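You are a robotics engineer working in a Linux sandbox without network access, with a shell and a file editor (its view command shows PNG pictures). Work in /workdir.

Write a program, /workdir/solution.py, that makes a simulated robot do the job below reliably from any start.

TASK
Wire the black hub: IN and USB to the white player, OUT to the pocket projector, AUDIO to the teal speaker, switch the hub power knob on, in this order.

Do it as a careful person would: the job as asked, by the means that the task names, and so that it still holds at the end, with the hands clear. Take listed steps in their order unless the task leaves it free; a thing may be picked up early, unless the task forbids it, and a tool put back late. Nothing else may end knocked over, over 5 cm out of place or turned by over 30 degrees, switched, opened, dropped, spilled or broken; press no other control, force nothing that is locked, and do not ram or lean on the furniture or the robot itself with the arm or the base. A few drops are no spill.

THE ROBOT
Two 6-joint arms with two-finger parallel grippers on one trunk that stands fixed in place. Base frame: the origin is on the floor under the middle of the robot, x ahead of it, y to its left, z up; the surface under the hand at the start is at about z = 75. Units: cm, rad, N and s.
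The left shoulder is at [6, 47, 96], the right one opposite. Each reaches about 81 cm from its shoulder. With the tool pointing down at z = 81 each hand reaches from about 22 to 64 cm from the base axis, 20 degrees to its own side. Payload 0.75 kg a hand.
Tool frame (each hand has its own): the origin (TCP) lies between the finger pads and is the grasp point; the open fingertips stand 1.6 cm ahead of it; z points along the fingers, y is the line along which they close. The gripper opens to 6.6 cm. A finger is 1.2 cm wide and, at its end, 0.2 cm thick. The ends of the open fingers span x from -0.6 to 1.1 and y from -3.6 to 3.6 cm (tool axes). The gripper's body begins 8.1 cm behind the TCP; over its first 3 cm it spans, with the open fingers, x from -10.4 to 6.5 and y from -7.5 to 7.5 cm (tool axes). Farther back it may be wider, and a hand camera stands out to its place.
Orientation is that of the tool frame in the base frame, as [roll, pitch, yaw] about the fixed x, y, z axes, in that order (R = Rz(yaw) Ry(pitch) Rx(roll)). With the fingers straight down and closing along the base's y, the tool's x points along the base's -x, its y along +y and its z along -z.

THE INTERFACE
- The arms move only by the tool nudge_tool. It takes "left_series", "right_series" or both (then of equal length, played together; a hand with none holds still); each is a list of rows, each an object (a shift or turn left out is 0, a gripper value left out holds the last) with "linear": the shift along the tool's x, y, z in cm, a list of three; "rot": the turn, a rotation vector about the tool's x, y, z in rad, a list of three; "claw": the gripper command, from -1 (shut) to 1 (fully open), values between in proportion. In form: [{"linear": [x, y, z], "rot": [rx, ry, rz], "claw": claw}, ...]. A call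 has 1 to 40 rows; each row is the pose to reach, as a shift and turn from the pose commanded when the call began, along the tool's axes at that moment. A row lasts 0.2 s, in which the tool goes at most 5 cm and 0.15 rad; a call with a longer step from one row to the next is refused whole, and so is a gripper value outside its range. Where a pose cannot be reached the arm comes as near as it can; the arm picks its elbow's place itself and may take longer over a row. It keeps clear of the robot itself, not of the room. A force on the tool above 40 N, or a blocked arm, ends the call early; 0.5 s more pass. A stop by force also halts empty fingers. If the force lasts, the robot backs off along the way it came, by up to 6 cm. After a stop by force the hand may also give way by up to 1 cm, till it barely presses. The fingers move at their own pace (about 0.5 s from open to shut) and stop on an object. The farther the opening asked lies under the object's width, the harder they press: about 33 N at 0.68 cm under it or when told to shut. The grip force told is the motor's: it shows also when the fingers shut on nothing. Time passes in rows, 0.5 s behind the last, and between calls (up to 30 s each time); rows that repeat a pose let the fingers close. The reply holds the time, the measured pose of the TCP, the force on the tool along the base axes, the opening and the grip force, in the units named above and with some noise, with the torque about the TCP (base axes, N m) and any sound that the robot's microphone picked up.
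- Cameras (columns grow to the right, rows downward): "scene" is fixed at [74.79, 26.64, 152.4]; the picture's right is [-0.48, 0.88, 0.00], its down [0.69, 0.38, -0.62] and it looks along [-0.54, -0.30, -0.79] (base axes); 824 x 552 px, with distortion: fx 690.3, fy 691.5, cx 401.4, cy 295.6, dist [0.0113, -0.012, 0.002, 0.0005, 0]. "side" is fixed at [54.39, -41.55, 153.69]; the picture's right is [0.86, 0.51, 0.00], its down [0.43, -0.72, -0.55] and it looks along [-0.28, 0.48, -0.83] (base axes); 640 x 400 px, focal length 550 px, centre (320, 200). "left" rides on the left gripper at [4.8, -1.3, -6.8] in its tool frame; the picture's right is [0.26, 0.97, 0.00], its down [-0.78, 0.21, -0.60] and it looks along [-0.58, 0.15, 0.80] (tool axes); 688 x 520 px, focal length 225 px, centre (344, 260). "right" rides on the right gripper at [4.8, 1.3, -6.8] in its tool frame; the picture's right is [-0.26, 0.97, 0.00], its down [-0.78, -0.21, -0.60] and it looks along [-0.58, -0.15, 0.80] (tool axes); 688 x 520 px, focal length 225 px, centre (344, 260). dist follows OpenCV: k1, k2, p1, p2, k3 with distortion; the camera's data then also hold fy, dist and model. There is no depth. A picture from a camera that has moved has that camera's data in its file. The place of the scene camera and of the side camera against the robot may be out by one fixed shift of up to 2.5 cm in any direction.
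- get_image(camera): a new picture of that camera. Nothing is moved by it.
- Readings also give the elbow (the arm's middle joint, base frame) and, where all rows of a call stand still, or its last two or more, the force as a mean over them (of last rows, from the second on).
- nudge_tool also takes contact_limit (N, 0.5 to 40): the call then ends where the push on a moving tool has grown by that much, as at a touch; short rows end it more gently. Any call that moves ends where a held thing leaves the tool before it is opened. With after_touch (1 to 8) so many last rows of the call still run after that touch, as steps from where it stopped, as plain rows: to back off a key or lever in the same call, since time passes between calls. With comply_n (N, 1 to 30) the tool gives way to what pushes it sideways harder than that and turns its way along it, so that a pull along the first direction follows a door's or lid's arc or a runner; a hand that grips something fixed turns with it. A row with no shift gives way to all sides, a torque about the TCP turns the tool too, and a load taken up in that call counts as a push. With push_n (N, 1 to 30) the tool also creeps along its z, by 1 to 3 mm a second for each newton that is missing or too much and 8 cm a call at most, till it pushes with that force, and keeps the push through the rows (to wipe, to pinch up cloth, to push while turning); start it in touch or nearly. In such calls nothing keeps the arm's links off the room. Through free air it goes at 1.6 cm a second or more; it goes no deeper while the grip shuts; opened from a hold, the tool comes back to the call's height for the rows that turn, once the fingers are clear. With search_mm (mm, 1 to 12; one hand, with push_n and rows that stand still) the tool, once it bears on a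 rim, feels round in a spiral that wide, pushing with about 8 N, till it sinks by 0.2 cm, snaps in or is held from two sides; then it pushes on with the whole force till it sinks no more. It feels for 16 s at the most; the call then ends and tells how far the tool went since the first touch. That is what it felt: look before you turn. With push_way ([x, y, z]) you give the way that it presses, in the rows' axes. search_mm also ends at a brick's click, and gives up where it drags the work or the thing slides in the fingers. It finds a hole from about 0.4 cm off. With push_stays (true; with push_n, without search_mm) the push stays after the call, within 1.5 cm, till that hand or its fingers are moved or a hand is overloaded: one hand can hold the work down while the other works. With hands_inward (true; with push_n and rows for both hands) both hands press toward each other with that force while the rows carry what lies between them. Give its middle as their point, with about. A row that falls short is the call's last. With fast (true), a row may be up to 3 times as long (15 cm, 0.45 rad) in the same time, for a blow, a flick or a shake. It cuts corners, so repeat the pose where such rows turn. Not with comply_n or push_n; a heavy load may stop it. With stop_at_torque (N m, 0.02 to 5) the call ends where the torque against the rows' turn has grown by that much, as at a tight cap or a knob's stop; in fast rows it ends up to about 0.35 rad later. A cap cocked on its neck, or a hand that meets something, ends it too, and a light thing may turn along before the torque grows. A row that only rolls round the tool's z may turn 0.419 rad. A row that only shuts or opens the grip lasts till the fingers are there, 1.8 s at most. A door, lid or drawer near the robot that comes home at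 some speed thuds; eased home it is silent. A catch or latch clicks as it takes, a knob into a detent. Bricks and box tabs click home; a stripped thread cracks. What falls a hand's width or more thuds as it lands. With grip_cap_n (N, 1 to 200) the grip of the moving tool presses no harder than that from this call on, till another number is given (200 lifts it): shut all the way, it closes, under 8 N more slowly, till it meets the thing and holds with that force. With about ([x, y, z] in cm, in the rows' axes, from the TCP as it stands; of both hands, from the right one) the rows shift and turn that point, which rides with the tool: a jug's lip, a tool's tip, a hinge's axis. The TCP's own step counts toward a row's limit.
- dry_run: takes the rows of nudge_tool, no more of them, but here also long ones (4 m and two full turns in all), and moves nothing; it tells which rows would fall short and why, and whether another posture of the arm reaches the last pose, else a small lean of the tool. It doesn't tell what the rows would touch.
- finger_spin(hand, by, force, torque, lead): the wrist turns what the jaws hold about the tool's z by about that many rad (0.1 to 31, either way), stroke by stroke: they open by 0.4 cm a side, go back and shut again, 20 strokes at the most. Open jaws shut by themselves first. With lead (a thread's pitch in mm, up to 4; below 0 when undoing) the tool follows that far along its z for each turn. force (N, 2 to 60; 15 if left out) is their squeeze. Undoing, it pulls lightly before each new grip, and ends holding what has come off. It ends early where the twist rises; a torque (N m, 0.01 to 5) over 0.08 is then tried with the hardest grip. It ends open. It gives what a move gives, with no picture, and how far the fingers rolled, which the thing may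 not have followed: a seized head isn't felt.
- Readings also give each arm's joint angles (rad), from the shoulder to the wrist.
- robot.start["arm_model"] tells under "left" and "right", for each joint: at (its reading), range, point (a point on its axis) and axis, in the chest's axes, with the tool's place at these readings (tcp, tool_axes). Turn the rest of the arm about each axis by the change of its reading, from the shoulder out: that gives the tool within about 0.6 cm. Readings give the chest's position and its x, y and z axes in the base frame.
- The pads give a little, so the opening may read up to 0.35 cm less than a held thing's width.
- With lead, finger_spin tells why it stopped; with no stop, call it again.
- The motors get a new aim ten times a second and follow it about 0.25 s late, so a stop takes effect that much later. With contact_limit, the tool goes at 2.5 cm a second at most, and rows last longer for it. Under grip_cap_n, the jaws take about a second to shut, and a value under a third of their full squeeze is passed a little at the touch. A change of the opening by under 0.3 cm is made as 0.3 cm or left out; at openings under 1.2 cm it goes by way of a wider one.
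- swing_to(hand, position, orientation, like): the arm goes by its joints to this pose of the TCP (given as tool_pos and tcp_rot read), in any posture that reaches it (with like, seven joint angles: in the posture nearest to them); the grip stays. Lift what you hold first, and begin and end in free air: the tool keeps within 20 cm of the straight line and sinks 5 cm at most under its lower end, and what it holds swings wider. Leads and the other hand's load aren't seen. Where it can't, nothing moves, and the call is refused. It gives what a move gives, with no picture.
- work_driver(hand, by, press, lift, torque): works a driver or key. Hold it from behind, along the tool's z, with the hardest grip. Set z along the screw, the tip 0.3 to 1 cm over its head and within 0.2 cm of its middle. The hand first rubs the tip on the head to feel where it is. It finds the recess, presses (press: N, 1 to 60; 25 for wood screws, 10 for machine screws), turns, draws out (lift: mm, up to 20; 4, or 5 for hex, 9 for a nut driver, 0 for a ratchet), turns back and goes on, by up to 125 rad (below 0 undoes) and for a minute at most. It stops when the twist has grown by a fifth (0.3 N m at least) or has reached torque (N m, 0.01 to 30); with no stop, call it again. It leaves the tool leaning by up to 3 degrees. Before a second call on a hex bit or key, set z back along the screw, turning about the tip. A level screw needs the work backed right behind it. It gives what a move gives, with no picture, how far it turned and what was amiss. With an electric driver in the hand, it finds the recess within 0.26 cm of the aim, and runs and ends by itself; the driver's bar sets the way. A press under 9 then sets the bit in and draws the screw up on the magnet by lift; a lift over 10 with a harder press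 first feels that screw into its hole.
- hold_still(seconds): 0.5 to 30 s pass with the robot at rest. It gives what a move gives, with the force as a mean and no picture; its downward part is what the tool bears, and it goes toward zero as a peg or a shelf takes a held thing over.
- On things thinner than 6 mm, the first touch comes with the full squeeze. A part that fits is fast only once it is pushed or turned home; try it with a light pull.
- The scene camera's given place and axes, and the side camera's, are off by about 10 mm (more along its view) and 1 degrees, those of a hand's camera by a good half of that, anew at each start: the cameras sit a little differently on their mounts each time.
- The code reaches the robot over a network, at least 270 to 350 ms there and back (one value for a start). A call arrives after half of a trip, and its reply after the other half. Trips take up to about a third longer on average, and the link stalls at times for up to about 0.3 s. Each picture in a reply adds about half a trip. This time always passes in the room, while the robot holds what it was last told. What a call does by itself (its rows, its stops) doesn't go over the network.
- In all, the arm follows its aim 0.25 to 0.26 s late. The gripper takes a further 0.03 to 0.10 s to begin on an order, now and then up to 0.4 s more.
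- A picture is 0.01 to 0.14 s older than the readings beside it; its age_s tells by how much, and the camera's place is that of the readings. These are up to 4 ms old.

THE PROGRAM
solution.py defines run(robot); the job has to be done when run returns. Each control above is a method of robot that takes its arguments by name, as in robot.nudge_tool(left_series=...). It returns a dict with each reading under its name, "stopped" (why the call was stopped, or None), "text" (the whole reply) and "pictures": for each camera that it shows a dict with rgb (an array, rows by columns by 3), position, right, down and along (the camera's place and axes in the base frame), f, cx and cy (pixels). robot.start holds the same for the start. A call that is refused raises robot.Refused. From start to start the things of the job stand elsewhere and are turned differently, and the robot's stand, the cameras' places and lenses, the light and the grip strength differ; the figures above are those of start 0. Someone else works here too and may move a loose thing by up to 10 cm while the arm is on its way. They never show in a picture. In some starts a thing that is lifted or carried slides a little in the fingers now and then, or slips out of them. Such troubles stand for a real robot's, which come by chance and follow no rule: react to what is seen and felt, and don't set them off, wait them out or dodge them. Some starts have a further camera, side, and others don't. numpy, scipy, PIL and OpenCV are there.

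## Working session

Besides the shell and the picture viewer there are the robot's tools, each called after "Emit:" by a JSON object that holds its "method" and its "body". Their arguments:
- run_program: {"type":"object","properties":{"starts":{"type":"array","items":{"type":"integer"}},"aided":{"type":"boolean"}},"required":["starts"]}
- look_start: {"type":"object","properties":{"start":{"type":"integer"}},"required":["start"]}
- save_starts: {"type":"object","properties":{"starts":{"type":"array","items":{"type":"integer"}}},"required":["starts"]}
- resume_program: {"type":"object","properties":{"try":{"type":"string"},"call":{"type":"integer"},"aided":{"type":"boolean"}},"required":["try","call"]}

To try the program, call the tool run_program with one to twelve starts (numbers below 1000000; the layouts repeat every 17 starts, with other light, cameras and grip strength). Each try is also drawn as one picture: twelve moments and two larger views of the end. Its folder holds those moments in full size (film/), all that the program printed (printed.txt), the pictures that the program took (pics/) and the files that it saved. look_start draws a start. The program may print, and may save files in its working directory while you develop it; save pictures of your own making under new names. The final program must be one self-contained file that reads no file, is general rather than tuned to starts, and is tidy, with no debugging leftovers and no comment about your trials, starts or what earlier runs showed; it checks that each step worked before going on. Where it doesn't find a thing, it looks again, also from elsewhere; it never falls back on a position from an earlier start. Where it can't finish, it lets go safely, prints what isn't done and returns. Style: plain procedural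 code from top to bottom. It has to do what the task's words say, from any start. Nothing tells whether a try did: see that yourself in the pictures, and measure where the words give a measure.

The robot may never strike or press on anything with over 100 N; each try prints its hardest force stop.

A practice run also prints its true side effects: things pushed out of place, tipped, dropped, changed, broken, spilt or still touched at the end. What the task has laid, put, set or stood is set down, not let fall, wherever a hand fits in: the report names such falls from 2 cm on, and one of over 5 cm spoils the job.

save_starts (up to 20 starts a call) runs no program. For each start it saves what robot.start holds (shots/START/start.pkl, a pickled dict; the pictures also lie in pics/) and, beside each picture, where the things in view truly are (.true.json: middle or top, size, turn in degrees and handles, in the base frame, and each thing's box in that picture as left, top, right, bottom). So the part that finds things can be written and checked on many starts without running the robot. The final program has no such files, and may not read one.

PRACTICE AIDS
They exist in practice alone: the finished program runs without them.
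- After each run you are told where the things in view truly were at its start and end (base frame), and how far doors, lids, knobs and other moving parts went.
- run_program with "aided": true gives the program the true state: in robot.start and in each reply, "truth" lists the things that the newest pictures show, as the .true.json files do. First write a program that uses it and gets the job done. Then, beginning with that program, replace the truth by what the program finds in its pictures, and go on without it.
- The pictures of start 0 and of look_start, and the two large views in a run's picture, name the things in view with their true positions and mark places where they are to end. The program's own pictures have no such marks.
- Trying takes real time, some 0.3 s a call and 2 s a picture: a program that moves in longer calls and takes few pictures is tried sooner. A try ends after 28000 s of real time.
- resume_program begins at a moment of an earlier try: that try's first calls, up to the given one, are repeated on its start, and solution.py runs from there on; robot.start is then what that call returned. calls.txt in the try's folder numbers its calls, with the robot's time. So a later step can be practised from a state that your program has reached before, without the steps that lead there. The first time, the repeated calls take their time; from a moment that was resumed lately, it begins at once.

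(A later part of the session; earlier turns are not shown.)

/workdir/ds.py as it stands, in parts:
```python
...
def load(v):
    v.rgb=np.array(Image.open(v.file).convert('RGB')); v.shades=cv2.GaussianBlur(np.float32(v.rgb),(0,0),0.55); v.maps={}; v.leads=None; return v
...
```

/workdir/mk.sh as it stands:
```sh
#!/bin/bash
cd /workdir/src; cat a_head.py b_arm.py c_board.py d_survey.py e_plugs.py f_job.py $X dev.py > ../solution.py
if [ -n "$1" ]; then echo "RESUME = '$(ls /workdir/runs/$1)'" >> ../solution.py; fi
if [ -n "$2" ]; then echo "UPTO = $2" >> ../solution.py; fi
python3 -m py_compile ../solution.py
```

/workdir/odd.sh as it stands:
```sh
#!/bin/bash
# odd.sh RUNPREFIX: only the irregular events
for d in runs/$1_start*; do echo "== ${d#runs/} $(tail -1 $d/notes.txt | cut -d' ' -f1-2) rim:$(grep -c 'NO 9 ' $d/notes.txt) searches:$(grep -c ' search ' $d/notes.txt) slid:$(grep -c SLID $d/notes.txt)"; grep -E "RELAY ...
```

View /workdir/runs/030_start253/film.png

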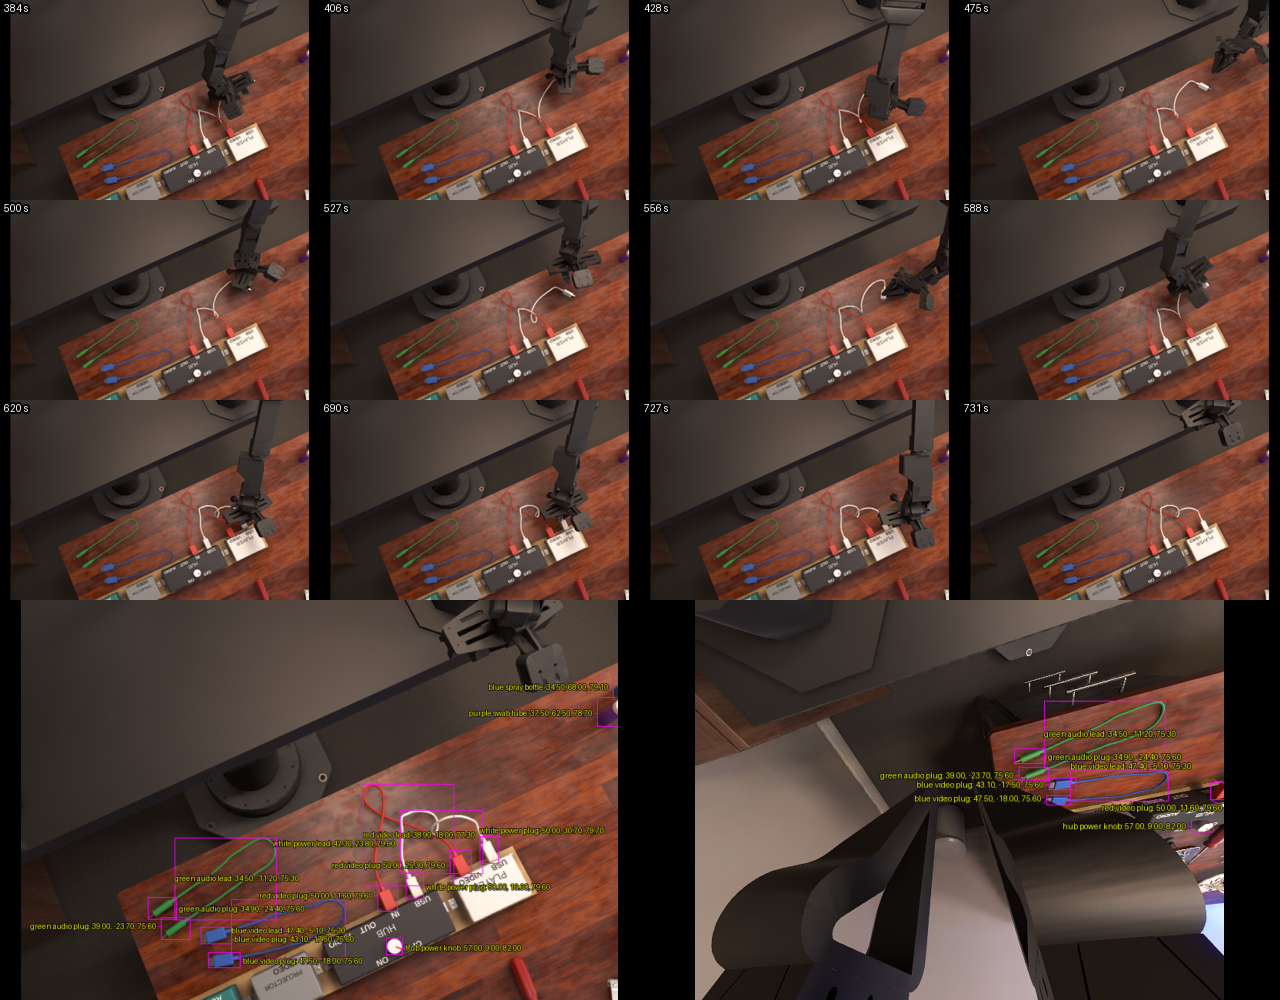

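```bash
cd /workdir; grep -H " gap " runs/0*/notes.txt | grep "yaw" | awk '{for(i=1;i<=NF;i++) if($i=="yaw"){y=$(i+1)}; if ((y>90&&y<270)) print}' | grep -v AUDIO | cut -c1-170 | head -20; python3 - <<'EOF'
import json,glob
f=sorted(glob.glob('/workdir/shots/*/pics/*.true.json'))[0]
d=json.load(open(f))
for t in (d if isinstance(d,list) else d.get('things',d)):
    print(t)
EOF
```

```text
runs/018_start229/notes.txt:339 585s gap projector VIDEO [-0.01 0.01 -0.07] [-0.28 2.25 0.17] 0.99 || est-true [0.24 0.01 -0] yaw 180 tilt 90
runs/018_start229/notes.txt:446 767s gap projector VIDEO [-0.03 0 -0.06] [-0.34 2.09 0] 0.98 || est-true [0.23 0 0] yaw 180 tilt 90
runs/030_start253/notes.txt:385 652s gap player USB [-0.51 0.14 -0.03] [-0.01 0.74 1.96] 0.10 || est-true [0.24 -0.22 -0.31] yaw 174 tilt 83
runs/030_start253/notes.txt:391 661s gap player USB [-0.54 0.13 -0.03] [0.15 0.77 1.5] 0.26 || est-true [0.21 -0.21 -0.31] yaw 174 tilt 83
runs/030_start253/notes.txt:393 664s gap player USB [-0.52 0.13 0.08] [0.01 -2.42 1.83] 0.27 || est-true [0.23 -0.22 -0.29] yaw 174 tilt 83
runs/030_start253/notes.txt:395 667s gap player USB [-0.41 0 -0.16] [0.16 3.28 -4.32] 1.00 || est-true [0.35 -0.16 -0.36] yaw 174 tilt 83
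runs/030_start253/notes.txt:412 695s gap player USB [-0.17 0.06 -0.06] [0.25 1.37 -4.49] 1.00 || est-true [0.28 -0 -0.12] yaw 175 tilt 87
runs/030_start253/notes.txt:427 716s gap player USB [-0.01 0.02 -0.08] [0.11 2.6 -0.63] 1.00 || est-true [0.24 0.04 -0.1] yaw 179 tilt 88
runs/030_start253/notes.txt:435 727s gap player USB [-0.04 0.03 -0.07] [0.17 2.34 -0.61] 1.00 || est-true [0.21 0.05 -0.1] yaw 179 tilt 88
{'name': 'red video lead', 'centre': [35.3, 9.6, 75.3], 'corners': [[41.1, 18.5, 75.6], [37.2, 20.0, 75.6], [30.4, 1.6, 75.2], [33.6, 1.2, 75.2]], 'top_z': 75.6, 'box': [253, 95, 378, 200]}
{'name': 'red video plug', 'centre': [42.0, 20.7, 75.6], 'size': [2.0, 1.2, 5.3], 'yaw': -22.0, 'tilt': 90, 'foot_top_z': [75.0, 76.2], 'box': [361, 198, 388, 219]}
{'name': 'red video plug', 'centre': [38.1, 22.3, 75.6], 'size': [2.0, 1.2, 5.3], 'yaw': -22.0, 'tilt': 90, 'foot_top_z': [75.0, 76.2], 'box': [377, 177, 405, 200]}
{'name': 'white power lead', 'centre': [25.7, 12.5, 75.2], 'corners': [[31.3, 21.5, 75.6], [27.4, 23.0, 75.5], [21.2, 4.6, 75.0], [24.0, 3.4, 75.2]], 'top_z': 75.6, 'box': [272, 1, 422, 141]}
{'name': 'white power plug', 'centre': [32.2, 23.8, 75.5], 'size': [1.7, 1.1, 5.3], 'yaw': -21.0, 'tilt': 90, 'foot_top_z': [75.0, 76.1], 'box': [398, 138, 429, 164]}
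{'name': 'white power plug', 'centre': [28.2, 25.3, 75.5], 'size': [1.7, 1.1, 5.3], 'yaw': -21.0, 'tilt': 90, 'foot_top_z': [75.0, 76.1], 'box': [419, 108, 451, 138]}
{'name': 'blue video lead', 'centre': [40.1, -4.0, 75.3], 'corners': [[43.0, -14.2, 75.6], [40.7, 4.9, 75.2], [37.8, 5.0, 75.2], [38.8, -14.6, 75.6]], 'top_z': 75.6, 'box': [147, 137, 288, 184]}
{'name': 'blue video plug', 'centre': [43.2, -16.7, 75.6], 'size': [2.0, 1.2, 5.3], 'yaw': -176.0, 'tilt': 90, 'foot_top_z': [75.0, 76.2], 'box': [121, 157, 159, 175]}
{'name': 'blue video plug', 'centre': [39.0, -17.0, 75.6], 'size': [2.0, 1.2, 5.3], 'yaw': -176.0, 'tilt': 90, 'foot_top_z': [75.0, 76.2], 'box': [107, 126, 149, 146]}
{'name': 'green audio lead', 'centre': [26.8, -8.6, 75.3], 'corners': [[32.5, -17.5, 75.6], [25.3, -0.1, 75.2], [22.1, -1.2, 75.2], [28.6, -19.0, 75.6]], 'top_z': 75.6, 'box': [77, 0, 248, 81]}
{'name': 'green audio plug', 'centre': [33.5, -20.1, 75.6], 'size': [1.2, 1.2, 5.8], 'yaw': -159.0, 'tilt': 90, 'foot_top_z': [75.0, 76.2], 'box': [67, 75, 110, 92]}
{'name': 'green audio plug', 'centre': [29.6, -21.6, 75.6], 'size': [1.2, 1.2, 5.8], 'yaw': -159.0, 'tilt': 90, 'foot_top_z': [75.0, 76.2], 'box': [36, 28, 82, 48]}
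{'name': 'hub power knob', 'centre': [52.0, 4.0, 82.0], 'handles': [[52.0, 4.0, 82.1]], 'moves': 'turns', 'axis': [0.0, 0.0, -1.0], 'pivot': [52.0, 4.0, 81.2], 'now': 0.0, 'shut_open': [0.0, 90.0], 'box': [255, 250, 272, 267]}
{'name': 'video lead plug', 'centre': [62.0, -7.0, 75.5], 'size': [1.9, 1.0, 3.1], 'yaw': 0.0, 'tilt': 90, 'foot_top_z': [75.0, 75.9]}
```

```bash
cd /workdir; ./mk.sh; tail -2 solution.py
```

```text
    return '(%s rpy %s %.2f%s)' % (fmt(plug.p), fmt(np.degrees(Rotation.from_matrix(plug.R).as_euler('xyz')).round()), plug.support, '' if getattr(plug, 'on_table', True) else ' RAISED')
RESUME = UPTO = None
```

Emit:
{"method": "run_program", "body": {"starts": [255,257,258,259,260,263,264,269,270,277,280,287], "aided": true}}

```text
start 255: the program ran to its end; ended at 735 s after 446 calls; force stops 0; side effects: none; picture: runs/031_start255/film.png
truly, at the start (base frame, cm): red video lead middle [35.3, 9.6, 75.3]; red video plug middle [42.0, 20.7, 75.6], turned -22.0 degrees; red video plug middle [38.1, 22.3, 75.6], turned -22.0 degrees; white power lead middle [25.7, 12.5, 75.2]; white power plug middle [32.2, 23.8, 75.5], turned -21.0 degrees; white power plug middle [28.2, 25.3, 75.5], turned -21.0 degrees; blue video lead middle [40.1, -4.0, 75.3]; blue video plug middle [43.2, -16.7, 75.6], turned -176.0 degrees; blue video plug middle [39.0, -17.0, 75.6], turned -176.0 degrees; green audio lead middle [26.8, -8.6, 75.3]; green audio plug middle [33.5, -20.1, 75.6], turned -159.0 degrees; green audio plug middle [29.6, -21.6, 75.6], turned -159.0 degrees; hub power knob middle [52.0, 4.0, 82.0], turned to 0.0 degrees (shut 0.0, open 90.0); video lead plug middle [62.0, -7.0, 75.5], turned 0.0 degrees
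truly, at the end (base frame, cm): red video lead middle [33.8, 13.9, 78.1]; red video plug middle [45.0, 20.3, 79.6], turned -90.0 degrees; red video plug middle [45.0, 6.5, 79.6], turned -90.0 degrees; white power lead middle [33.7, 17.3, 77.6]; white power plug middle [45.0, 25.7, 79.6], turned -90.0 degrees; white power plug middle [45.0, 11.5, 79.6], turned -89.0 degrees; blue video lead middle [34.0, -5.8, 77.5]; blue video plug middle [45.0, -13.5, 79.6], turned -91.0 degrees; blue video plug middle [45.0, 1.6, 79.5], turned -93.0 degrees; green audio lead middle [33.9, -14.9, 77.5]; green audio plug middle [45.3, -3.5, 79.6], turned -89.0 degrees; green audio plug middle [45.3, -26.5, 79.6], turned -90.0 degrees; hub power knob middle [52.0, 4.0, 82.0], turned to 90.0 degrees (shut 0.0, open 90.0); purple swab tube middle [32.5, 57.5, 78.7], turned -90.0 degrees; yellow cloth middle [45.9, 65.7, 76.6], its own corners [[45.9, 75.2, 75.1], [40.9, 67.6, 75.1], [41.4, 59.1, 76.1], [53.3, 69.7, 75.3]], 32% lying open
truly, parts that move: hub power knob turns from 0 (shut) to 90 (open) degrees: 0 at the start, 0 to 90 on the way, 90 at the end; top desk pedestal drawer slides from 0 (shut) to 455 (open) mm: 0 at the start, 0 to 0 on the way, 0 at the end
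cpu 34

start 257: the program ran to its end; ended at 922 s after 547 calls; force stops 0; side effects: none; picture: runs/031_start257/film.png
truly, at the start (base frame, cm): red video lead middle [42.6, 2.8, 75.3]; red video plug middle [47.0, 14.9, 75.6], turned -10.0 degrees; red video plug middle [43.0, 15.9, 75.6], turned -11.0 degrees; white power lead middle [38.6, 14.9, 75.3]; white power plug middle [47.4, 24.7, 75.5], turned -27.0 degrees; white power plug middle [43.6, 26.6, 75.5], turned -27.0 degrees; blue video lead middle [43.9, -22.8, 75.4]; blue video plug middle [47.1, -35.3, 75.6], turned -173.0 degrees; blue video plug middle [42.9, -35.8, 75.6], turned -173.0 degrees; green audio lead middle [45.1, -11.5, 76.0]; green audio plug middle [38.2, -22.6, 75.6], turned -29.0 degrees; green audio plug middle [35.0, -18.8, 75.6], turned -64.0 degrees; hub power knob middle [57.0, -1.0, 82.0], turned to 0.0 degrees (shut 0.0, open 90.0)
truly, at the end (base frame, cm): red video lead middle [38.1, 10.6, 77.6]; red video plug middle [50.0, 1.5, 79.6], turned -91.0 degrees; red video plug middle [50.0, 15.3, 79.6], turned -90.0 degrees; white power lead middle [39.0, 12.9, 77.8]; white power plug middle [50.0, 20.7, 79.7], turned -90.0 degrees; white power plug middle [50.0, 6.5, 79.6], turned -91.0 degrees; blue video lead middle [41.2, -11.3, 77.1]; blue video plug middle [50.0, -18.5, 79.6], turned -90.0 degrees; blue video plug middle [50.0, -3.5, 79.6], turned -89.0 degrees; green audio lead middle [39.6, -19.2, 78.0]; green audio plug middle [50.3, -8.5, 79.6], turned 91.0 degrees; green audio plug middle [50.3, -31.5, 79.6], turned 90.0 degrees; hub power knob middle [57.0, -1.0, 82.0], turned to 90.0 degrees (shut 0.0, open 90.0); purple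 swab tube middle [37.5, 52.5, 78.7], turned -90.0 degrees; blue spray bottle middle [34.5, 58.0, 79.1], turned -90.0 degrees; green lens brush middle [37.5, 63.2, 79.4], turned -90.0 degrees
truly, parts that move: hub power knob turns from 0 (shut) to 90 (open) degrees: 0 at the start, 0 to 90 on the way, 90 at the end; focus ring turns from 0 (shut) to 120 (open) degrees: 20 at the start, 20 to 20 on the way, 20 at the end
cpu 43

start 258: the program ran to its end; ended at 745 s after 461 calls; force stops 1, the hardest at 40 N; side effects: none; picture: runs/031_start258/film.png
truly, at the start (base frame, cm): red video lead middle [47.1, 10.2, 75.3]; red video plug middle [47.2, 23.2, 75.6], turned 9.0 degrees; red video plug middle [43.1, 22.5, 75.6], turned 9.0 degrees; white power lead middle [31.8, -0.2, 75.3]; white power plug middle [37.1, 11.7, 75.5], turned -15.0 degrees; white power plug middle [33.0, 12.8, 75.5], turned -15.0 degrees; blue video lead middle [43.3, -20.3, 75.4]; blue video plug middle [46.8, -32.7, 75.6], turned -174.0 degrees; blue video plug middle [42.7, -33.3, 75.6], turned -174.0 degrees; green audio lead middle [40.7, -17.6, 75.6]; green audio plug middle [38.0, -30.8, 75.6], turned 164.0 degrees; green audio plug middle [33.6, -28.4, 75.6], turned 159.0 degrees; hub power knob middle [57.0, -1.0, 82.0], turned to 0.0 degrees (shut 0.0, open 90.0)
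truly, at the end (base frame, cm): red video lead middle [39.3, 8.6, 76.8]; red video plug middle [49.9, 15.2, 79.3], turned -88.0 degrees; red video plug middle [50.0, 1.5, 79.6], turned -90.0 degrees; white power lead middle [38.8, 13.6, 77.5]; white power plug middle [50.0, 20.7, 79.6], turned -90.0 degrees; white power plug middle [50.0, 6.5, 79.6], turned -90.0 degrees; blue video lead middle [40.9, -13.4, 77.1]; blue video plug middle [50.0, -18.5, 79.6], turned -90.0 degrees; blue video plug middle [50.0, -3.5, 79.6], turned -89.0 degrees; green audio lead middle [39.7, -18.5, 78.6]; green audio plug middle [50.3, -8.5, 79.6], turned -90.0 degrees; green audio plug middle [50.3, -31.5, 79.6], turned 90.0 degrees; hub power knob middle [57.0, -1.0, 82.0], turned to 90.0 degrees (shut 0.0, open 90.0); blue spray bottle middle [34.5, 58.0, 79.1], turned -90.0 degrees; orange air blower middle [35.2, 69.5, 79.9], turned -90.0 degrees; yellow cloth middle [50.9, 60.7, 76.6], its own corners [[50.9, 70.2, 75.1], [45.9, 62.6, 75.1], [46.4, 54.1, 76.1], [58.3, 64.7, 75.3]], 32% lying open
truly, parts that move: hub power knob turns from 0 (shut) to 90 (open) degrees: 0 at the start, 0 to 90 on the way, 90 at the end; focus ring turns from 0 (shut) to 120 (open) degrees: 20 at the start, 20 to 20 on the way, 20 at the end; top desk pedestal drawer slides from 0 (shut) to 455 (open) mm: 0 at the start, 0 to 0 on the way, 0 at the end
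player USB: the plug is not between the fingers
cpu 37

start 259: the program ran to its end; ended at 743 s after 458 calls; force stops 0; side effects: none; picture: runs/031_start259/film.png
truly, at the start (base frame, cm): red video lead middle [46.5, 5.3, 75.3]; red video plug middle [47.7, 18.2, 75.6], turned 4.0 degrees; red video plug middle [43.5, 17.9, 75.6], turned 4.0 degrees; white power lead middle [39.1, 13.4, 75.3]; white power plug middle [37.9, 26.3, 75.5], turned 15.0 degrees; white power plug middle [33.8, 25.3, 75.5], turned 15.0 degrees; blue video lead middle [45.7, -19.1, 75.3]; blue video plug middle [47.7, -31.9, 75.6], turned 179.0 degrees; blue video plug middle [43.5, -31.9, 75.6], turned 179.0 degrees; green audio lead middle [32.6, -14.0, 75.3]; green audio plug middle [36.2, -26.7, 75.6], turned -174.0 degrees; green audio plug middle [32.0, -27.2, 75.6], turned -174.0 degrees; hub power knob middle [57.0, -1.0, 82.0], turned to 0.0 degrees (shut 0.0, open 90.0)
truly, at the end (base frame, cm): red video lead middle [38.8, 8.1, 77.6]; red video plug middle [50.0, 15.2, 79.6], turned -87.0 degrees; red video plug middle [50.0, 1.6, 79.6], turned -92.0 degrees; white power lead middle [39.1, 13.2, 77.7]; white power plug middle [50.0, 20.7, 79.6], turned -90.0 degrees; white power plug middle [50.0, 6.5, 79.6], turned -91.0 degrees; blue video lead middle [39.4, -11.8, 77.5]; blue video plug middle [50.0, -18.5, 79.6], turned -91.0 degrees; blue video plug middle [50.0, -3.6, 79.6], turned -88.0 degrees; green audio lead middle [40.6, -18.7, 77.4]; green audio plug middle [50.3, -31.5, 79.6], turned -90.0 degrees; green audio plug middle [50.3, -8.5, 79.6], turned -90.0 degrees; hub power knob middle [57.0, -1.0, 82.0], turned to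 90.0 degrees (shut 0.0, open 90.0); purple swab tube middle [37.5, 52.5, 78.7], turned -90.0 degrees; yellow cloth middle [50.9, 60.7, 76.6], its own corners [[50.9, 70.2, 75.1], [45.9, 62.6, 75.1], [46.4, 54.1, 76.1], [58.4, 64.7, 75.3]], 32% lying open
truly, parts that move: hub power knob turns from 0 (shut) to 90 (open) degrees: 0 at the start, 0 to 90 on the way, 90 at the end; focus ring turns from 0 (shut) to 120 (open) degrees: 20 at the start, 20 to 20 on the way, 20 at the end
cpu 35

start 260: the program ran to its end; ended at 757 s after 444 calls; force stops 0; side effects: none; picture: runs/031_start260/film.png
truly, at the start (base frame, cm): red video lead middle [41.6, 6.4, 78.4]; red video plug middle [41.3, 16.4, 75.6], turned 16.0 degrees; red video plug middle [37.2, 15.3, 75.6], turned 16.0 degrees; white power lead middle [30.2, 18.7, 75.3]; white power plug middle [36.2, 30.2, 75.5], turned -18.0 degrees; white power plug middle [32.2, 31.5, 75.5], turned -18.0 degrees; blue video lead middle [38.6, -16.2, 75.3]; blue video plug middle [41.3, -28.4, 75.6], turned 180.0 degrees; blue video plug middle [37.2, -29.6, 75.6], turned -178.0 degrees; green audio lead middle [37.2, -6.7, 75.4]; green audio plug middle [38.4, -19.9, 75.6], turned 180.0 degrees; green audio plug middle [34.7, -19.6, 75.6], turned 179.0 degrees; hub power knob middle [52.0, 4.0, 82.0], turned to 0.0 degrees (shut 0.0, open 90.0); video lead plug middle [62.0, -7.0, 75.5], turned 0.0 degrees
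truly, at the end (base frame, cm): red video lead middle [35.2, 14.0, 78.9]; red video plug middle [45.0, 6.5, 79.5], turned -90.0 degrees; red video plug middle [45.0, 20.3, 79.6], turned -89.0 degrees; white power lead middle [33.8, 18.6, 77.6]; white power plug middle [45.0, 25.7, 79.6], turned -90.0 degrees; white power plug middle [45.0, 11.5, 79.6], turned -91.0 degrees; blue video lead middle [35.3, -7.5, 77.6]; blue video plug middle [45.0, -13.5, 79.6], turned -90.0 degrees; blue video plug middle [45.0, 1.4, 79.6], turned -89.0 degrees; green audio lead middle [35.9, -14.2, 78.0]; green audio plug middle [45.2, -26.5, 79.6], turned -90.0 degrees; green audio plug middle [45.3, -3.5, 79.6], turned -89.0 degrees; hub power knob middle [52.0, 4.0, 82.0], turned to 90.0 degrees (shut 0.0, open 90.0); purple swab tube middle [32.5, 57.5, 78.7], turned -90.0 degrees; blue spray bottle middle [29.5, 63.0, 79.1], turned -90.0 degrees; green lens brush middle [32.5, 68.2, 79.4], turned -90.0 degrees
truly, parts that move: hub power knob turns from 0 (shut) to 90 (open) degrees: 0 at the start, 0 to 90 on the way, 90 at the end
cpu 41

start 263: the program ran to its end; ended at 720 s after 442 calls; force stops 0; side effects: none; picture: runs/031_start263/film.png
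truly, at the start (base frame, cm): red video lead middle [40.6, 17.0, 75.3]; red video plug middle [42.7, 29.8, 75.6], turned 0.0 degrees; red video plug middle [38.5, 29.8, 75.6], turned 0.0 degrees; white power lead middle [33.0, 15.6, 75.3]; white power plug middle [33.6, 28.6, 75.5], turned 7.0 degrees; white power plug middle [29.4, 28.1, 75.5], turned 7.0 degrees; blue video lead middle [41.3, -4.2, 75.3]; blue video plug middle [40.9, -17.2, 75.6], turned 169.0 degrees; blue video plug middle [36.8, -16.4, 75.6], turned 169.0 degrees; green audio lead middle [32.6, -16.4, 75.3]; green audio plug middle [37.1, -29.0, 75.6], turned -174.0 degrees; green audio plug middle [32.9, -29.4, 75.6], turned -174.0 degrees; hub power knob middle [52.0, 4.0, 82.0], turned to 0.0 degrees (shut 0.0, open 90.0); video lead plug middle [62.0, -7.0, 75.5], turned 0.0 degrees
truly, at the end (base frame, cm): red video lead middle [38.5, 10.3, 78.0]; red video plug middle [45.0, 20.3, 79.6], turned -90.0 degrees; red video plug middle [45.0, 6.5, 79.6], turned -91.0 degrees; white power lead middle [32.8, 18.5, 77.5]; white power plug middle [45.0, 11.5, 79.6], turned -90.0 degrees; white power plug middle [45.0, 25.7, 79.6], turned -90.0 degrees; blue video lead middle [39.8, -1.6, 77.7]; blue video plug middle [45.0, -13.5, 79.6], turned -90.0 degrees; blue video plug middle [45.0, 1.5, 79.6], turned -90.0 degrees; green audio lead middle [35.9, -14.9, 77.6]; green audio plug middle [45.3, -26.5, 79.7], turned -90.0 degrees; green audio plug middle [45.3, -3.5, 79.6], turned -89.0 degrees; hub power knob middle [52.0, 4.0, 82.0], turned to 90.0 degrees (shut 0.0, open 90.0); purple swab tube middle [32.5, 57.5, 78.7], turned -90.0 degrees
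truly, parts that move: hub power knob turns from 0 (shut) to 90 (open) degrees: 0 at the start, 0 to 90 on the way, 90 at the end; focus ring turns from 0 (shut) to 120 (open) degrees: 20 at the start, 20 to 20 on the way, 20 at the end
cpu 33

start 264: the program ran to its end; ended at 1020 s after 609 calls; force stops 0; side effects: none; picture: runs/031_start264/film.png
truly, at the start (base frame, cm): red video lead middle [38.3, 11.4, 75.4]; red video plug middle [42.0, 23.9, 75.6], turned -7.0 degrees; red video plug middle [37.8, 24.4, 75.6], turned -7.0 degrees; white power lead middle [43.5, 24.1, 77.8]; white power plug middle [41.3, 36.6, 75.5], turned 31.0 degrees; white power plug middle [37.7, 34.4, 75.5], turned 31.0 degrees; blue video lead middle [39.8, -2.3, 75.4]; blue video plug middle [40.8, -15.3, 75.6], turned 175.0 degrees; blue video plug middle [36.7, -14.9, 75.6], turned 174.0 degrees; green audio lead middle [29.6, 2.1, 75.3]; green audio plug middle [30.9, -11.1, 75.6], turned 177.0 degrees; green audio plug middle [26.7, -10.8, 75.6], turned 177.0 degrees; hub power knob middle [52.0, 9.0, 82.0], turned to 0.0 degrees (shut 0.0, open 90.0); video lead plug middle [62.0, -2.1, 75.5], turned 0.0 degrees
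truly, at the end (base frame, cm): red video lead middle [35.3, 15.6, 77.5]; red video plug middle [45.0, 25.3, 79.6], turned -89.0 degrees; red video plug middle [45.0, 11.5, 79.6], turned -91.0 degrees; white power lead middle [35.6, 20.7, 77.7]; white power plug middle [45.0, 30.7, 79.6], turned -89.0 degrees; white power plug middle [45.0, 16.5, 79.5], turned -90.0 degrees; blue video lead middle [35.9, 2.7, 77.8]; blue video plug middle [45.0, -8.5, 79.6], turned -91.0 degrees; blue video plug middle [45.0, 6.5, 79.6], turned -90.0 degrees; green audio lead middle [33.9, -10.0, 77.4]; green audio plug middle [45.3, 1.5, 79.6], turned -89.0 degrees; green audio plug middle [45.3, -21.5, 79.6], turned -90.0 degrees; hub power knob middle [52.0, 9.0, 82.0], turned to 90.0 degrees (shut 0.0, open 90.0); purple swab tube middle [32.5, 62.5, 78.7], turned -90.0 degrees
truly, parts that move: hub power knob turns from 0 (shut) to 90 (open) degrees: 0 at the start, 0 to 90 on the way, 90 at the end; focus ring turns from 0 (shut) to 120 (open) degrees: 20 at the start, 20 to 20 on the way, 20 at the end
player VIDEO: the plug has turned in the fingers
player USB: the plug did not go into player USB
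cpu 47

start 269: the program ran to its end; ended at 799 s after 464 calls; force stops 0; side effects: none; picture: runs/031_start269/film.png
truly, at the start (base frame, cm): red video lead middle [46.7, -6.7, 75.4]; red video plug middle [45.5, 6.1, 75.6], turned 19.0 degrees; red video plug middle [40.5, 4.9, 75.6], turned 27.0 degrees; white power lead middle [39.6, 16.1, 75.3]; white power plug middle [45.2, 27.8, 75.5], turned -17.0 degrees; white power plug middle [41.2, 29.0, 75.5], turned -17.0 degrees; blue video lead middle [45.9, -11.3, 75.5]; blue video plug middle [47.0, -24.8, 75.6], turned 164.0 degrees; blue video plug middle [41.0, -23.0, 75.6], turned 178.0 degrees; green audio lead middle [39.9, -25.7, 75.3]; green audio plug middle [47.1, -36.2, 75.6], turned 165.0 degrees; green audio plug middle [43.0, -35.1, 75.6], turned 165.0 degrees; hub power knob middle [57.0, -1.0, 82.0], turned to 0.0 degrees (shut 0.0, open 90.0)
truly, at the end (base frame, cm): red video lead middle [39.2, 4.3, 77.3]; red video plug middle [50.0, 1.5, 79.6], turned -89.0 degrees; red video plug middle [50.0, 15.3, 79.6], turned -89.0 degrees; white power lead middle [38.8, 13.6, 77.6]; white power plug middle [50.0, 20.7, 79.6], turned -90.0 degrees; white power plug middle [50.0, 6.5, 79.6], turned -90.0 degrees; blue video lead middle [41.3, -7.9, 78.0]; blue video plug middle [50.0, -3.5, 79.6], turned -90.0 degrees; blue video plug middle [50.0, -18.5, 79.6], turned -90.0 degrees; green audio lead middle [41.5, -20.0, 77.5]; green audio plug middle [50.3, -31.5, 79.6], turned -90.0 degrees; green audio plug middle [50.3, -8.5, 79.6], turned -90.0 degrees; hub power knob middle [57.0, -1.0, 82.0], turned to 90.0 degrees (shut 0.0, open 90.0); purple swab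 tube middle [37.5, 52.5, 78.7], turned -90.0 degrees; blue spray bottle middle [34.5, 58.0, 79.1], turned -90.0 degrees; green lens brush middle [37.5, 63.2, 79.4], turned -90.0 degrees
truly, parts that move: hub power knob turns from 0 (shut) to 90 (open) degrees: 0 at the start, 0 to 90 on the way, 90 at the end; focus ring turns from 0 (shut) to 120 (open) degrees: 20 at the start, 20 to 20 on the way, 20 at the end
hub OUT: the plug is not between the fingers
cpu 40

start 270: the program ran to its end; ended at 1584 s after 923 calls; force stops 0; side effects: none; picture: runs/031_start270/film.png
truly, at the start (base frame, cm): red video lead middle [46.9, 6.8, 75.7]; red video plug middle [47.4, 20.4, 75.6], turned 5.0 degrees; red video plug middle [41.4, 18.1, 75.6], turned 10.0 degrees; white power lead middle [45.3, 26.7, 75.3]; white power plug middle [44.0, 39.6, 75.5], turned 15.0 degrees; white power plug middle [40.0, 38.5, 75.5], turned 15.0 degrees; blue video lead middle [47.4, -5.1, 75.3]; blue video plug middle [47.5, -18.0, 75.6], turned 165.0 degrees; blue video plug middle [43.1, -17.5, 75.6], turned 172.0 degrees; green audio lead middle [34.5, -11.2, 75.3]; green audio plug middle [39.0, -23.7, 75.6], turned -169.0 degrees; green audio plug middle [34.9, -24.4, 75.6], turned -169.0 degrees; hub power knob middle [57.0, 9.0, 82.0], turned to 0.0 degrees (shut 0.0, open 90.0)
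truly, at the end (base frame, cm): red video lead middle [39.4, 17.5, 77.6]; red video plug middle [50.0, 25.3, 79.6], turned -89.0 degrees; red video plug middle [50.0, 11.5, 79.6], turned -90.0 degrees; white power lead middle [44.3, 19.4, 77.4]; white power plug middle [50.0, 30.7, 79.6], turned -90.0 degrees; white power plug middle [50.0, 16.5, 79.6], turned -90.0 degrees; blue video lead middle [33.6, -6.7, 71.0]; blue video plug middle [29.4, -5.7, 52.9], turned -109.0 degrees; blue video plug middle [50.0, -8.4, 79.6], turned -92.0 degrees; green audio lead middle [40.1, -8.7, 77.5]; green audio plug middle [50.3, -21.4, 79.6], turned -91.0 degrees; green audio plug middle [50.3, 1.5, 79.6], turned -90.0 degrees; hub power knob middle [57.0, 9.0, 82.0], turned to 0.0 degrees (shut 0.0, open 90.0); purple swab tube middle [37.5, 62.5, 78.7], turned -90.0 degrees; blue spray bottle middle [34.5, 68.0, 79.1], turned -90.0 degrees; green lens brush middle [37.5, 73.2, 79.4], turned -90.0 degrees
truly, parts that move: hub power knob turns from 0 (shut) to 90 (open) degrees: 0 at the start, 0 to 0 on the way, 0 at the end; focus ring turns from 0 (shut) to 120 (open) degrees: 20 at the start, 20 to 20 on the way, 20 at the end
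projector VIDEO: the fingers closed to 0.00 cm
projector VIDEO: the plug is not between the fingers
projector VIDEO: the plug slipped in the fingers
Stopped: no loose plug of the blue lead is in sight. Not done: hub OUT, the power knob.
cpu 117

start 277: the program ran to its end; ended at 789 s after 472 calls; force stops 0; side effects: none; picture: runs/031_start277/film.png
truly, at the start (base frame, cm): red video lead middle [41.6, 6.4, 78.4]; red video plug middle [41.3, 16.4, 75.6], turned 16.0 degrees; red video plug middle [37.2, 15.3, 75.6], turned 16.0 degrees; white power lead middle [30.2, 18.7, 75.3]; white power plug middle [36.2, 30.2, 75.5], turned -18.0 degrees; white power plug middle [32.2, 31.5, 75.5], turned -18.0 degrees; blue video lead middle [38.6, -16.2, 75.3]; blue video plug middle [41.3, -28.4, 75.6], turned 180.0 degrees; blue video plug middle [37.2, -29.6, 75.6], turned -178.0 degrees; green audio lead middle [37.2, -6.8, 75.4]; green audio plug middle [38.4, -20.0, 75.6], turned 180.0 degrees; green audio plug middle [34.7, -19.6, 75.6], turned 179.0 degrees; hub power knob middle [52.0, 4.0, 82.0], turned to 0.0 degrees (shut 0.0, open 90.0); video lead plug middle [62.0, -7.1, 75.5], turned 0.0 degrees; cross-head screwdriver middle [72.5, 21.4, 76.1], turned 85.0 degrees; purple swab tube middle [32.5, 57.5, 78.7], turned -90.0 degrees
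truly, at the end (base frame, cm): red video lead middle [35.2, 14.0, 78.8]; red video plug middle [45.0, 6.5, 79.6], turned -90.0 degrees; red video plug middle [45.0, 20.3, 79.6], turned -89.0 degrees; white power lead middle [33.8, 18.6, 77.7]; white power plug middle [45.0, 25.7, 79.7], turned -90.0 degrees; white power plug middle [45.0, 11.5, 79.6], turned -91.0 degrees; blue video lead middle [35.3, -7.6, 77.7]; blue video plug middle [45.0, -13.5, 79.6], turned -90.0 degrees; blue video plug middle [45.0, 1.4, 79.6], turned -89.0 degrees; green audio lead middle [35.9, -14.2, 78.1]; green audio plug middle [45.3, -26.5, 79.6], turned -91.0 degrees; green audio plug middle [45.3, -3.5, 79.6], turned -89.0 degrees; hub power knob middle [52.0, 4.0, 82.0], turned to 90.0 degrees (shut 0.0, open 90.0); purple swab tube middle [32.5, 57.5, 78.7], turned -90.0 degrees; blue spray bottle middle [29.5, 63.0, 79.1], turned -90.0 degrees; yellow cloth middle [45.9, 65.7, 76.6], its own corners [[45.9, 75.2, 75.1], [40.9, 67.6, 75.1], [41.4, 59.1, 76.1], [53.4, 69.7, 75.3]], 32% lying open
truly, parts that move: hub power knob turns from 0 (shut) to 90 (open) degrees: 0 at the start, 0 to 90 on the way, 90 at the end; top desk pedestal drawer slides from 0 (shut) to 455 (open) mm: 0 at the start, 0 to 0 on the way, 0 at the end
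cpu 40

start 280: the program ran to its end; ended at 696 s after 413 calls; force stops 0; side effects: none; picture: runs/031_start280/film.png
truly, at the start (base frame, cm): red video lead middle [40.6, 17.0, 75.3]; red video plug middle [42.7, 29.8, 75.6], turned 0.0 degrees; red video plug middle [38.5, 29.8, 75.6], turned 0.0 degrees; white power lead middle [33.0, 15.6, 75.3]; white power plug middle [33.6, 28.6, 75.5], turned 7.0 degrees; white power plug middle [29.4, 28.1, 75.5], turned 7.0 degrees; blue video lead middle [41.3, -4.2, 75.3]; blue video plug middle [40.9, -17.2, 75.6], turned 169.0 degrees; blue video plug middle [36.8, -16.4, 75.6], turned 169.0 degrees; green audio lead middle [32.6, -16.4, 75.3]; green audio plug middle [37.1, -29.0, 75.6], turned -174.0 degrees; green audio plug middle [32.9, -29.4, 75.6], turned -174.0 degrees; hub power knob middle [52.0, 4.0, 82.0], turned to 0.0 degrees (shut 0.0, open 90.0); video lead plug middle [62.0, -7.0, 75.5], turned 0.0 degrees
truly, at the end (base frame, cm): red video lead middle [38.9, 10.2, 77.9]; red video plug middle [45.0, 20.3, 79.6], turned -90.0 degrees; red video plug middle [45.0, 6.5, 79.6], turned -91.0 degrees; white power lead middle [33.8, 18.6, 77.6]; white power plug middle [45.0, 25.7, 79.7], turned -90.0 degrees; white power plug middle [45.0, 11.6, 79.6], turned -91.0 degrees; blue video lead middle [39.5, -1.7, 77.8]; blue video plug middle [45.0, -13.5, 79.7], turned -90.0 degrees; blue video plug middle [45.0, 1.4, 79.7], turned -89.0 degrees; green audio lead middle [35.8, -14.9, 77.6]; green audio plug middle [45.3, -26.5, 79.6], turned -90.0 degrees; green audio plug middle [45.3, -3.5, 79.6], turned -89.0 degrees; hub power knob middle [52.0, 4.0, 82.0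], turned to 90.0 degrees (shut 0.0, open 90.0); purple swab tube middle [32.5, 57.5, 78.7], turned -90.0 degrees; blue spray bottle middle [29.5, 63.0, 79.1], turned -90.0 degrees; green lens brush middle [32.5, 68.2, 79.4], turned -90.0 degrees
truly, parts that move: hub power knob turns from 0 (shut) to 90 (open) degrees: 0 at the start, 0 to 90 on the way, 90 at the end; focus ring turns from 0 (shut) to 120 (open) degrees: 20 at the start, 20 to 20 on the way, 20 at the end
cpu 34

start 287: the program ran to its end; ended at 805 s after 496 calls; force stops 0; side effects: none; picture: runs/031_start287/film.png
truly, at the start (base frame, cm): red video lead middle [46.9, 6.7, 75.7]; red video plug middle [47.4, 20.4, 75.6], turned 5.0 degrees; red video plug middle [41.4, 18.1, 75.6], turned 10.0 degrees; white power lead middle [45.3, 26.7, 75.3]; white power plug middle [44.0, 39.6, 75.5], turned 15.0 degrees; white power plug middle [40.0, 38.5, 75.5], turned 15.0 degrees; blue video lead middle [47.4, -5.1, 75.3]; blue video plug middle [47.5, -18.0, 75.6], turned 164.0 degrees; blue video plug middle [43.1, -17.5, 75.6], turned 172.0 degrees; green audio lead middle [34.5, -11.2, 75.3]; green audio plug middle [39.0, -23.7, 75.6], turned -169.0 degrees; green audio plug middle [34.9, -24.4, 75.6], turned -169.0 degrees; hub power knob middle [57.0, 9.0, 82.0], turned to 0.0 degrees (shut 0.0, open 90.0); video lead plug middle [67.0, -2.1, 75.5], turned 0.0 degrees
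truly, at the end (base frame, cm): red video lead middle [39.2, 17.8, 77.6]; red video plug middle [50.0, 25.3, 79.6], turned -90.0 degrees; red video plug middle [50.0, 11.5, 79.6], turned -91.0 degrees; white power lead middle [43.7, 19.5, 77.5]; white power plug middle [50.1, 30.7, 79.6], turned -90.0 degrees; white power plug middle [50.0, 16.5, 79.6], turned -91.0 degrees; blue video lead middle [39.7, -5.7, 78.2]; blue video plug middle [50.0, 6.5, 79.6], turned -89.0 degrees; blue video plug middle [50.0, -8.6, 79.6], turned -89.0 degrees; green audio lead middle [40.7, -9.2, 77.7]; green audio plug middle [50.3, -21.5, 79.6], turned -90.0 degrees; green audio plug middle [50.3, 1.5, 79.6], turned -89.0 degrees; hub power knob middle [57.0, 9.0, 82.0], turned to 90.0 degrees (shut 0.0, open 90.0); purple swab tube middle [37.5, 62.5, 78.7], turned -90.0 degrees
truly, parts that move: hub power knob turns from 0 (shut) to 90 (open) degrees: 0 at the start, 0 to 90 on the way, 90 at the end
cpu 43
```

```bash
cd /workdir; ./odd.sh 031 150 | cut -c1-170
```

```text
== 031_start255 445 729s rim:0 searches:8 slid:0
376 608s RESULT speaker AUDIO NO 27 [1.11 1.03 0.96 0.88 0.8 0.54 0.52 0.08 0.06 -0.79]
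382 615s SHOVE speaker AUDIO 0.18 
409 661s SHOVE hub OUT 0.10 
420 683s RESULT hub OUT NO 23 [-0 0.01 -0.02 -0.03 -0.05]
== 031_start257 546 916s rim:2 searches:10 slid:2
196 330s RESULT player USB NO 24 [0.7 0.19 0.16 0.16 0.12 0.12 -0.02 -0.03 -0.24]
273 446s RESULT player USB NO 24 [0.75 0.27 0.23 0.23 0.21 0.2 0.1 0.07 -0.21]
== 031_start258 461 745s rim:0 searches:9 slid:0
171 280s MISS white the plug is not between the fingers
393 629s SHOVE player VIDEO 0.13 
403 644s RESULT player VIDEO NO 23 [0.09 0 -0.13 -0.24 -0.33]
409 652s SHOVE player VIDEO 0.15 
421 670s STOPPED stopped in row 3 (left hand): the force on the tool passed its limit at 40 N (the readings are from after the stop); the commanded po
421 670s RESULT player VIDEO NO 30 [0.17 0.12 -0.03 -0.16 -0.22 -0.26 -0.04]
== 031_start259 457 738s rim:2 searches:8 slid:0
== 031_start260 443 752s rim:0 searches:9 slid:0
85 150s PLAN red player VIDEO RELAY left [25 0] 1.50 False ([-11.11 12.62 1.11] rpy [90 0 87] 0.92 RAISED)
96 174s PUTDOWN [-9.58 8.52 2.68] [18.12 -48.75]
192 328s PLAN white player USB RELAY left [25 16.01] 1.50 False ([-10.82 25.97 0.79] rpy [-57 0 75] 0.86 RAISED)
== 031_start263 441 714s rim:0 searches:8 slid:1
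67 117s RESULT hub IN NO 12 [1.05 1.03 0.87 0.82 0.82]
82 137s RESULT hub IN NO 12 [1 0.96 0.83 0.83 0.77]
== 031_start264 608 1015s rim:1 searches:10 slid:0
93 168s MISS red the plug has turned in the fingers
94 171s PUTDOWN [-11.72 18.3 2.22] [-0 0]
222 384s RESULT player USB NO 24 [0.7 0.37 0.05 0.03 0.02 0.01 -0.09 -0.1 -0.3]
236 403s RESULT player USB NO 6 [0.7 0.24 -0.24]
250 421s RESULT player USB NO 6 [0.67 0.24 -0.26]
264 440s RESULT player USB NO 6 [0.66 0.22 -0.26]
278 459s RESULT player USB NO 6 [0.78 0.39 -0.24]
292 478s RESULT player USB NO 6 [0.78 0.5 -0.21]
321 518s RESULT player USB NO 6 [0.69 0.41 -0.25]
324 523s MISS white the plug did not go into player USB
325 525s PUTDOWN [-10.44 26.49 2.17] [40.11 0]
555 916s RESULT speaker AUDIO NO 24 [1.04 0.98 0.95 0.82 0.65 0.59 0.57 -0.05 -0.22]
561 924s SHOVE speaker AUDIO 0.18 
571 941s RESULT speaker AUDIO NO 23 [0.12 0.12 -0.05 -0.09 -0.08]
== 031_start269 463 793s rim:0 searches:10 slid:0
217 373s MISS blue the plug is not between the fingers
232 404s PINCHED 2.11
240 416s PUTDOWN [-10.33 -7.38 2.32] [-40.11 -0]
== 031_start270  rim:2 searches:41 slid:0
213 341s PLAN blue hub OUT RELAY right [18 0] 1.50 False ([-9.07 -28.04 1.11] rpy [4 -14 -100] 0.90 RAISED)
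215 351s PLAN blue hub OUT RELAY right [25 0] 1.50 False ([-9.02 -28.09 0.6] rpy [-0 0 -98] 1.00)
226 367s PUTDOWN [-10.8 -12.6 2.28] [-0 -0]
281 461s PLAN blue projector VIDEO RELAY left [18 10.31] 1.50 False ([-3.21 -8.75 0.77] rpy [-2 4 -54] 0.83 RAISED)
290 482s PINCHED 2.03
298 494s PUTDOWN [-10.88 -7.64 2.3] [-0 -0]
319 536s PINCHED 2.14
327 548s PUTDOWN [-10.85 -15.59 2.23] [0 -0]
347 583s MISS blue the fingers closed to 0.00 cm
363 611s MISS blue the plug is not between the fingers
399 667s MISS blue the plug slipped in the fingers
441 730s RESULT projector VIDEO NO 12 [0.92 0.91 0.79 0.78 0.74]
456 749s RESULT projector VIDEO NO 12 [0.89 0.86 0.79 0.77 0.75]
485 786s RESULT projector VIDEO NO 12 [0.87 0.84 0.76 0.76 0.74]
623 1002s PLAN blue hub OUT RELAY right [30 20.05] 1.50 False ([-2.55 -22.85 1] rpy [-77 37 -57] 0.53 RAISED)
634 1025s PUTDOWN [-7.03 -22.14 2.71] [-11.67 48.75]
646 1048s PLAN blue hub OUT RELAY right [10 0] 2.00 False ([-6.37 -26.01 1.33] rpy [6 -9 -100] 0.94 RAISED)
648 1058s PLAN blue hub OUT RELAY right [25 0] 2.00 False ([-6.16 -26.21 0.53] rpy [1 2 -94] 1.00)
659 1075s PUTDOWN [-10.65 -1.97 2.2] [40.11 0]
690 1140s PINCHED 2.11
698 1151s PUTDOWN [-13.44 -0.56 2.24] [-0 0]
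711 1182s PLAN blue hub OUT RELAY right [25 5.99] 1.50 False ([-11.9 0.95 1.19] rpy [-67 0 45] 0.74 RAISED)
722 1201s PUTDOWN [-12.6 -0.47 2.69] [44.4 -48.75]
734 1223s PLAN blue hub OUT RELAY right [25 0.45] 2.00 False ([-11.79 1 1.29] rpy [-72 3 48] 0.57 RAISED)
745 1242s PUTDOWN [-13.26 -1.06 2.68] [69.41 48.75]
757 1265s PLAN blue hub OUT RELAY right [40 0] 2.50 False ([-10.72 1.31 0.98] rpy [89 18 52] 0.64 RAISED)
768 1282s PUTDOWN [-10.38 -1.2 2.7] [-19.9 -48.75]
780 1307s PLAN blue hub OUT RELAY right [40 0] 1.50 False ([-8.08 0.61 1] rpy [88 6 25] 0.64 RAISED)
791 1325s PUTDOWN [-15.71 -0.22 2.71] [47.08 48.75]
803 1348s PLAN blue hub OUT RELAY right [35 0] 1.15 False ([-13.42 0.83 1.02] rpy [87 16 56] 0.72 RAISED)
814 1366s PUTDOWN [-11.16 -0.13 2.71] [31.63 -48.75]
826 1389s PLAN blue hub OUT RELAY right [35 0] 2.00 False ([-10.87 0.12 1.07] rpy [85 12 38] 0.75 RAISED)
837 1408s PUTDOWN [-14.53 1.02 2.71] [58.83 -48.75]
855 1443s PLAN blue hub OUT RELAY right [25 0] 2.50 False ([-13.99 1.21 1.04] rpy [-90 12 61] 0.73 RAISED)
866 1462s PUTDOWN [-16.75 2 2.69] [105.1 48.75]
878 1486s PLAN blue hub OUT RELAY left [25 0] 1.50 False ([-13.91 2.72 1.03] rpy [90 24 79] 0.74 RAISED)
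890 1512s PUTDOWN [-15.18 1.98 2.69] [10.1 -48.75]
922 1579s TROUBLE Traceback (most recent call last):
== 031_start277 471 783s rim:1 searches:9 slid:0
82 145s PLAN red player VIDEO RELAY left [25 0] 1.50 False ([-11.19 12.67 1.17] rpy [-90 0 88] 0.92 RAISED)
93 168s PUTDOWN [-9.79 11.55 2.69] [21 -48.75]
417 687s RESULT speaker AUDIO NO 30 [1.13 1.11 1.07 0.98 0.88 0.76 0.61 0.6 -0.02 -0.07 -0.7]
423 694s SHOVE speaker AUDIO 0.57 
== 031_start280 412 690s rim:0 searches:8 slid:0
== 031_start287 495 800s rim:1 searches:10 slid:1
166 263s PLAN white player USB RELAY left [25 0] 1.50 False ([-8.86 29.05 0.95] rpy [-89 0 87] 0.95 RAISED)
177 284s PUTDOWN [-10.32 28 2.65] [132.55 -48.75]
232 376s PLAN blue hub OUT RELAY right [18 0] 1.50 False ([-9.07 -28.03 1.12] rpy [4 -14 -100] 0.91 RAISED)
234 386s PLAN blue hub OUT RELAY right [25 0] 1.50 False ([-9.01 -28.03 0.61] rpy [-0 -0 -98] 1.00)
245 402s PUTDOWN [-10.73 -12.43 2.23] [-0 0]
448 713s SHOVE speaker AUDIO 0.13 
458 729s RESULT speaker AUDIO NO 23 [-0.02 -0.05 -0.08 -0.1 -0.11]
```

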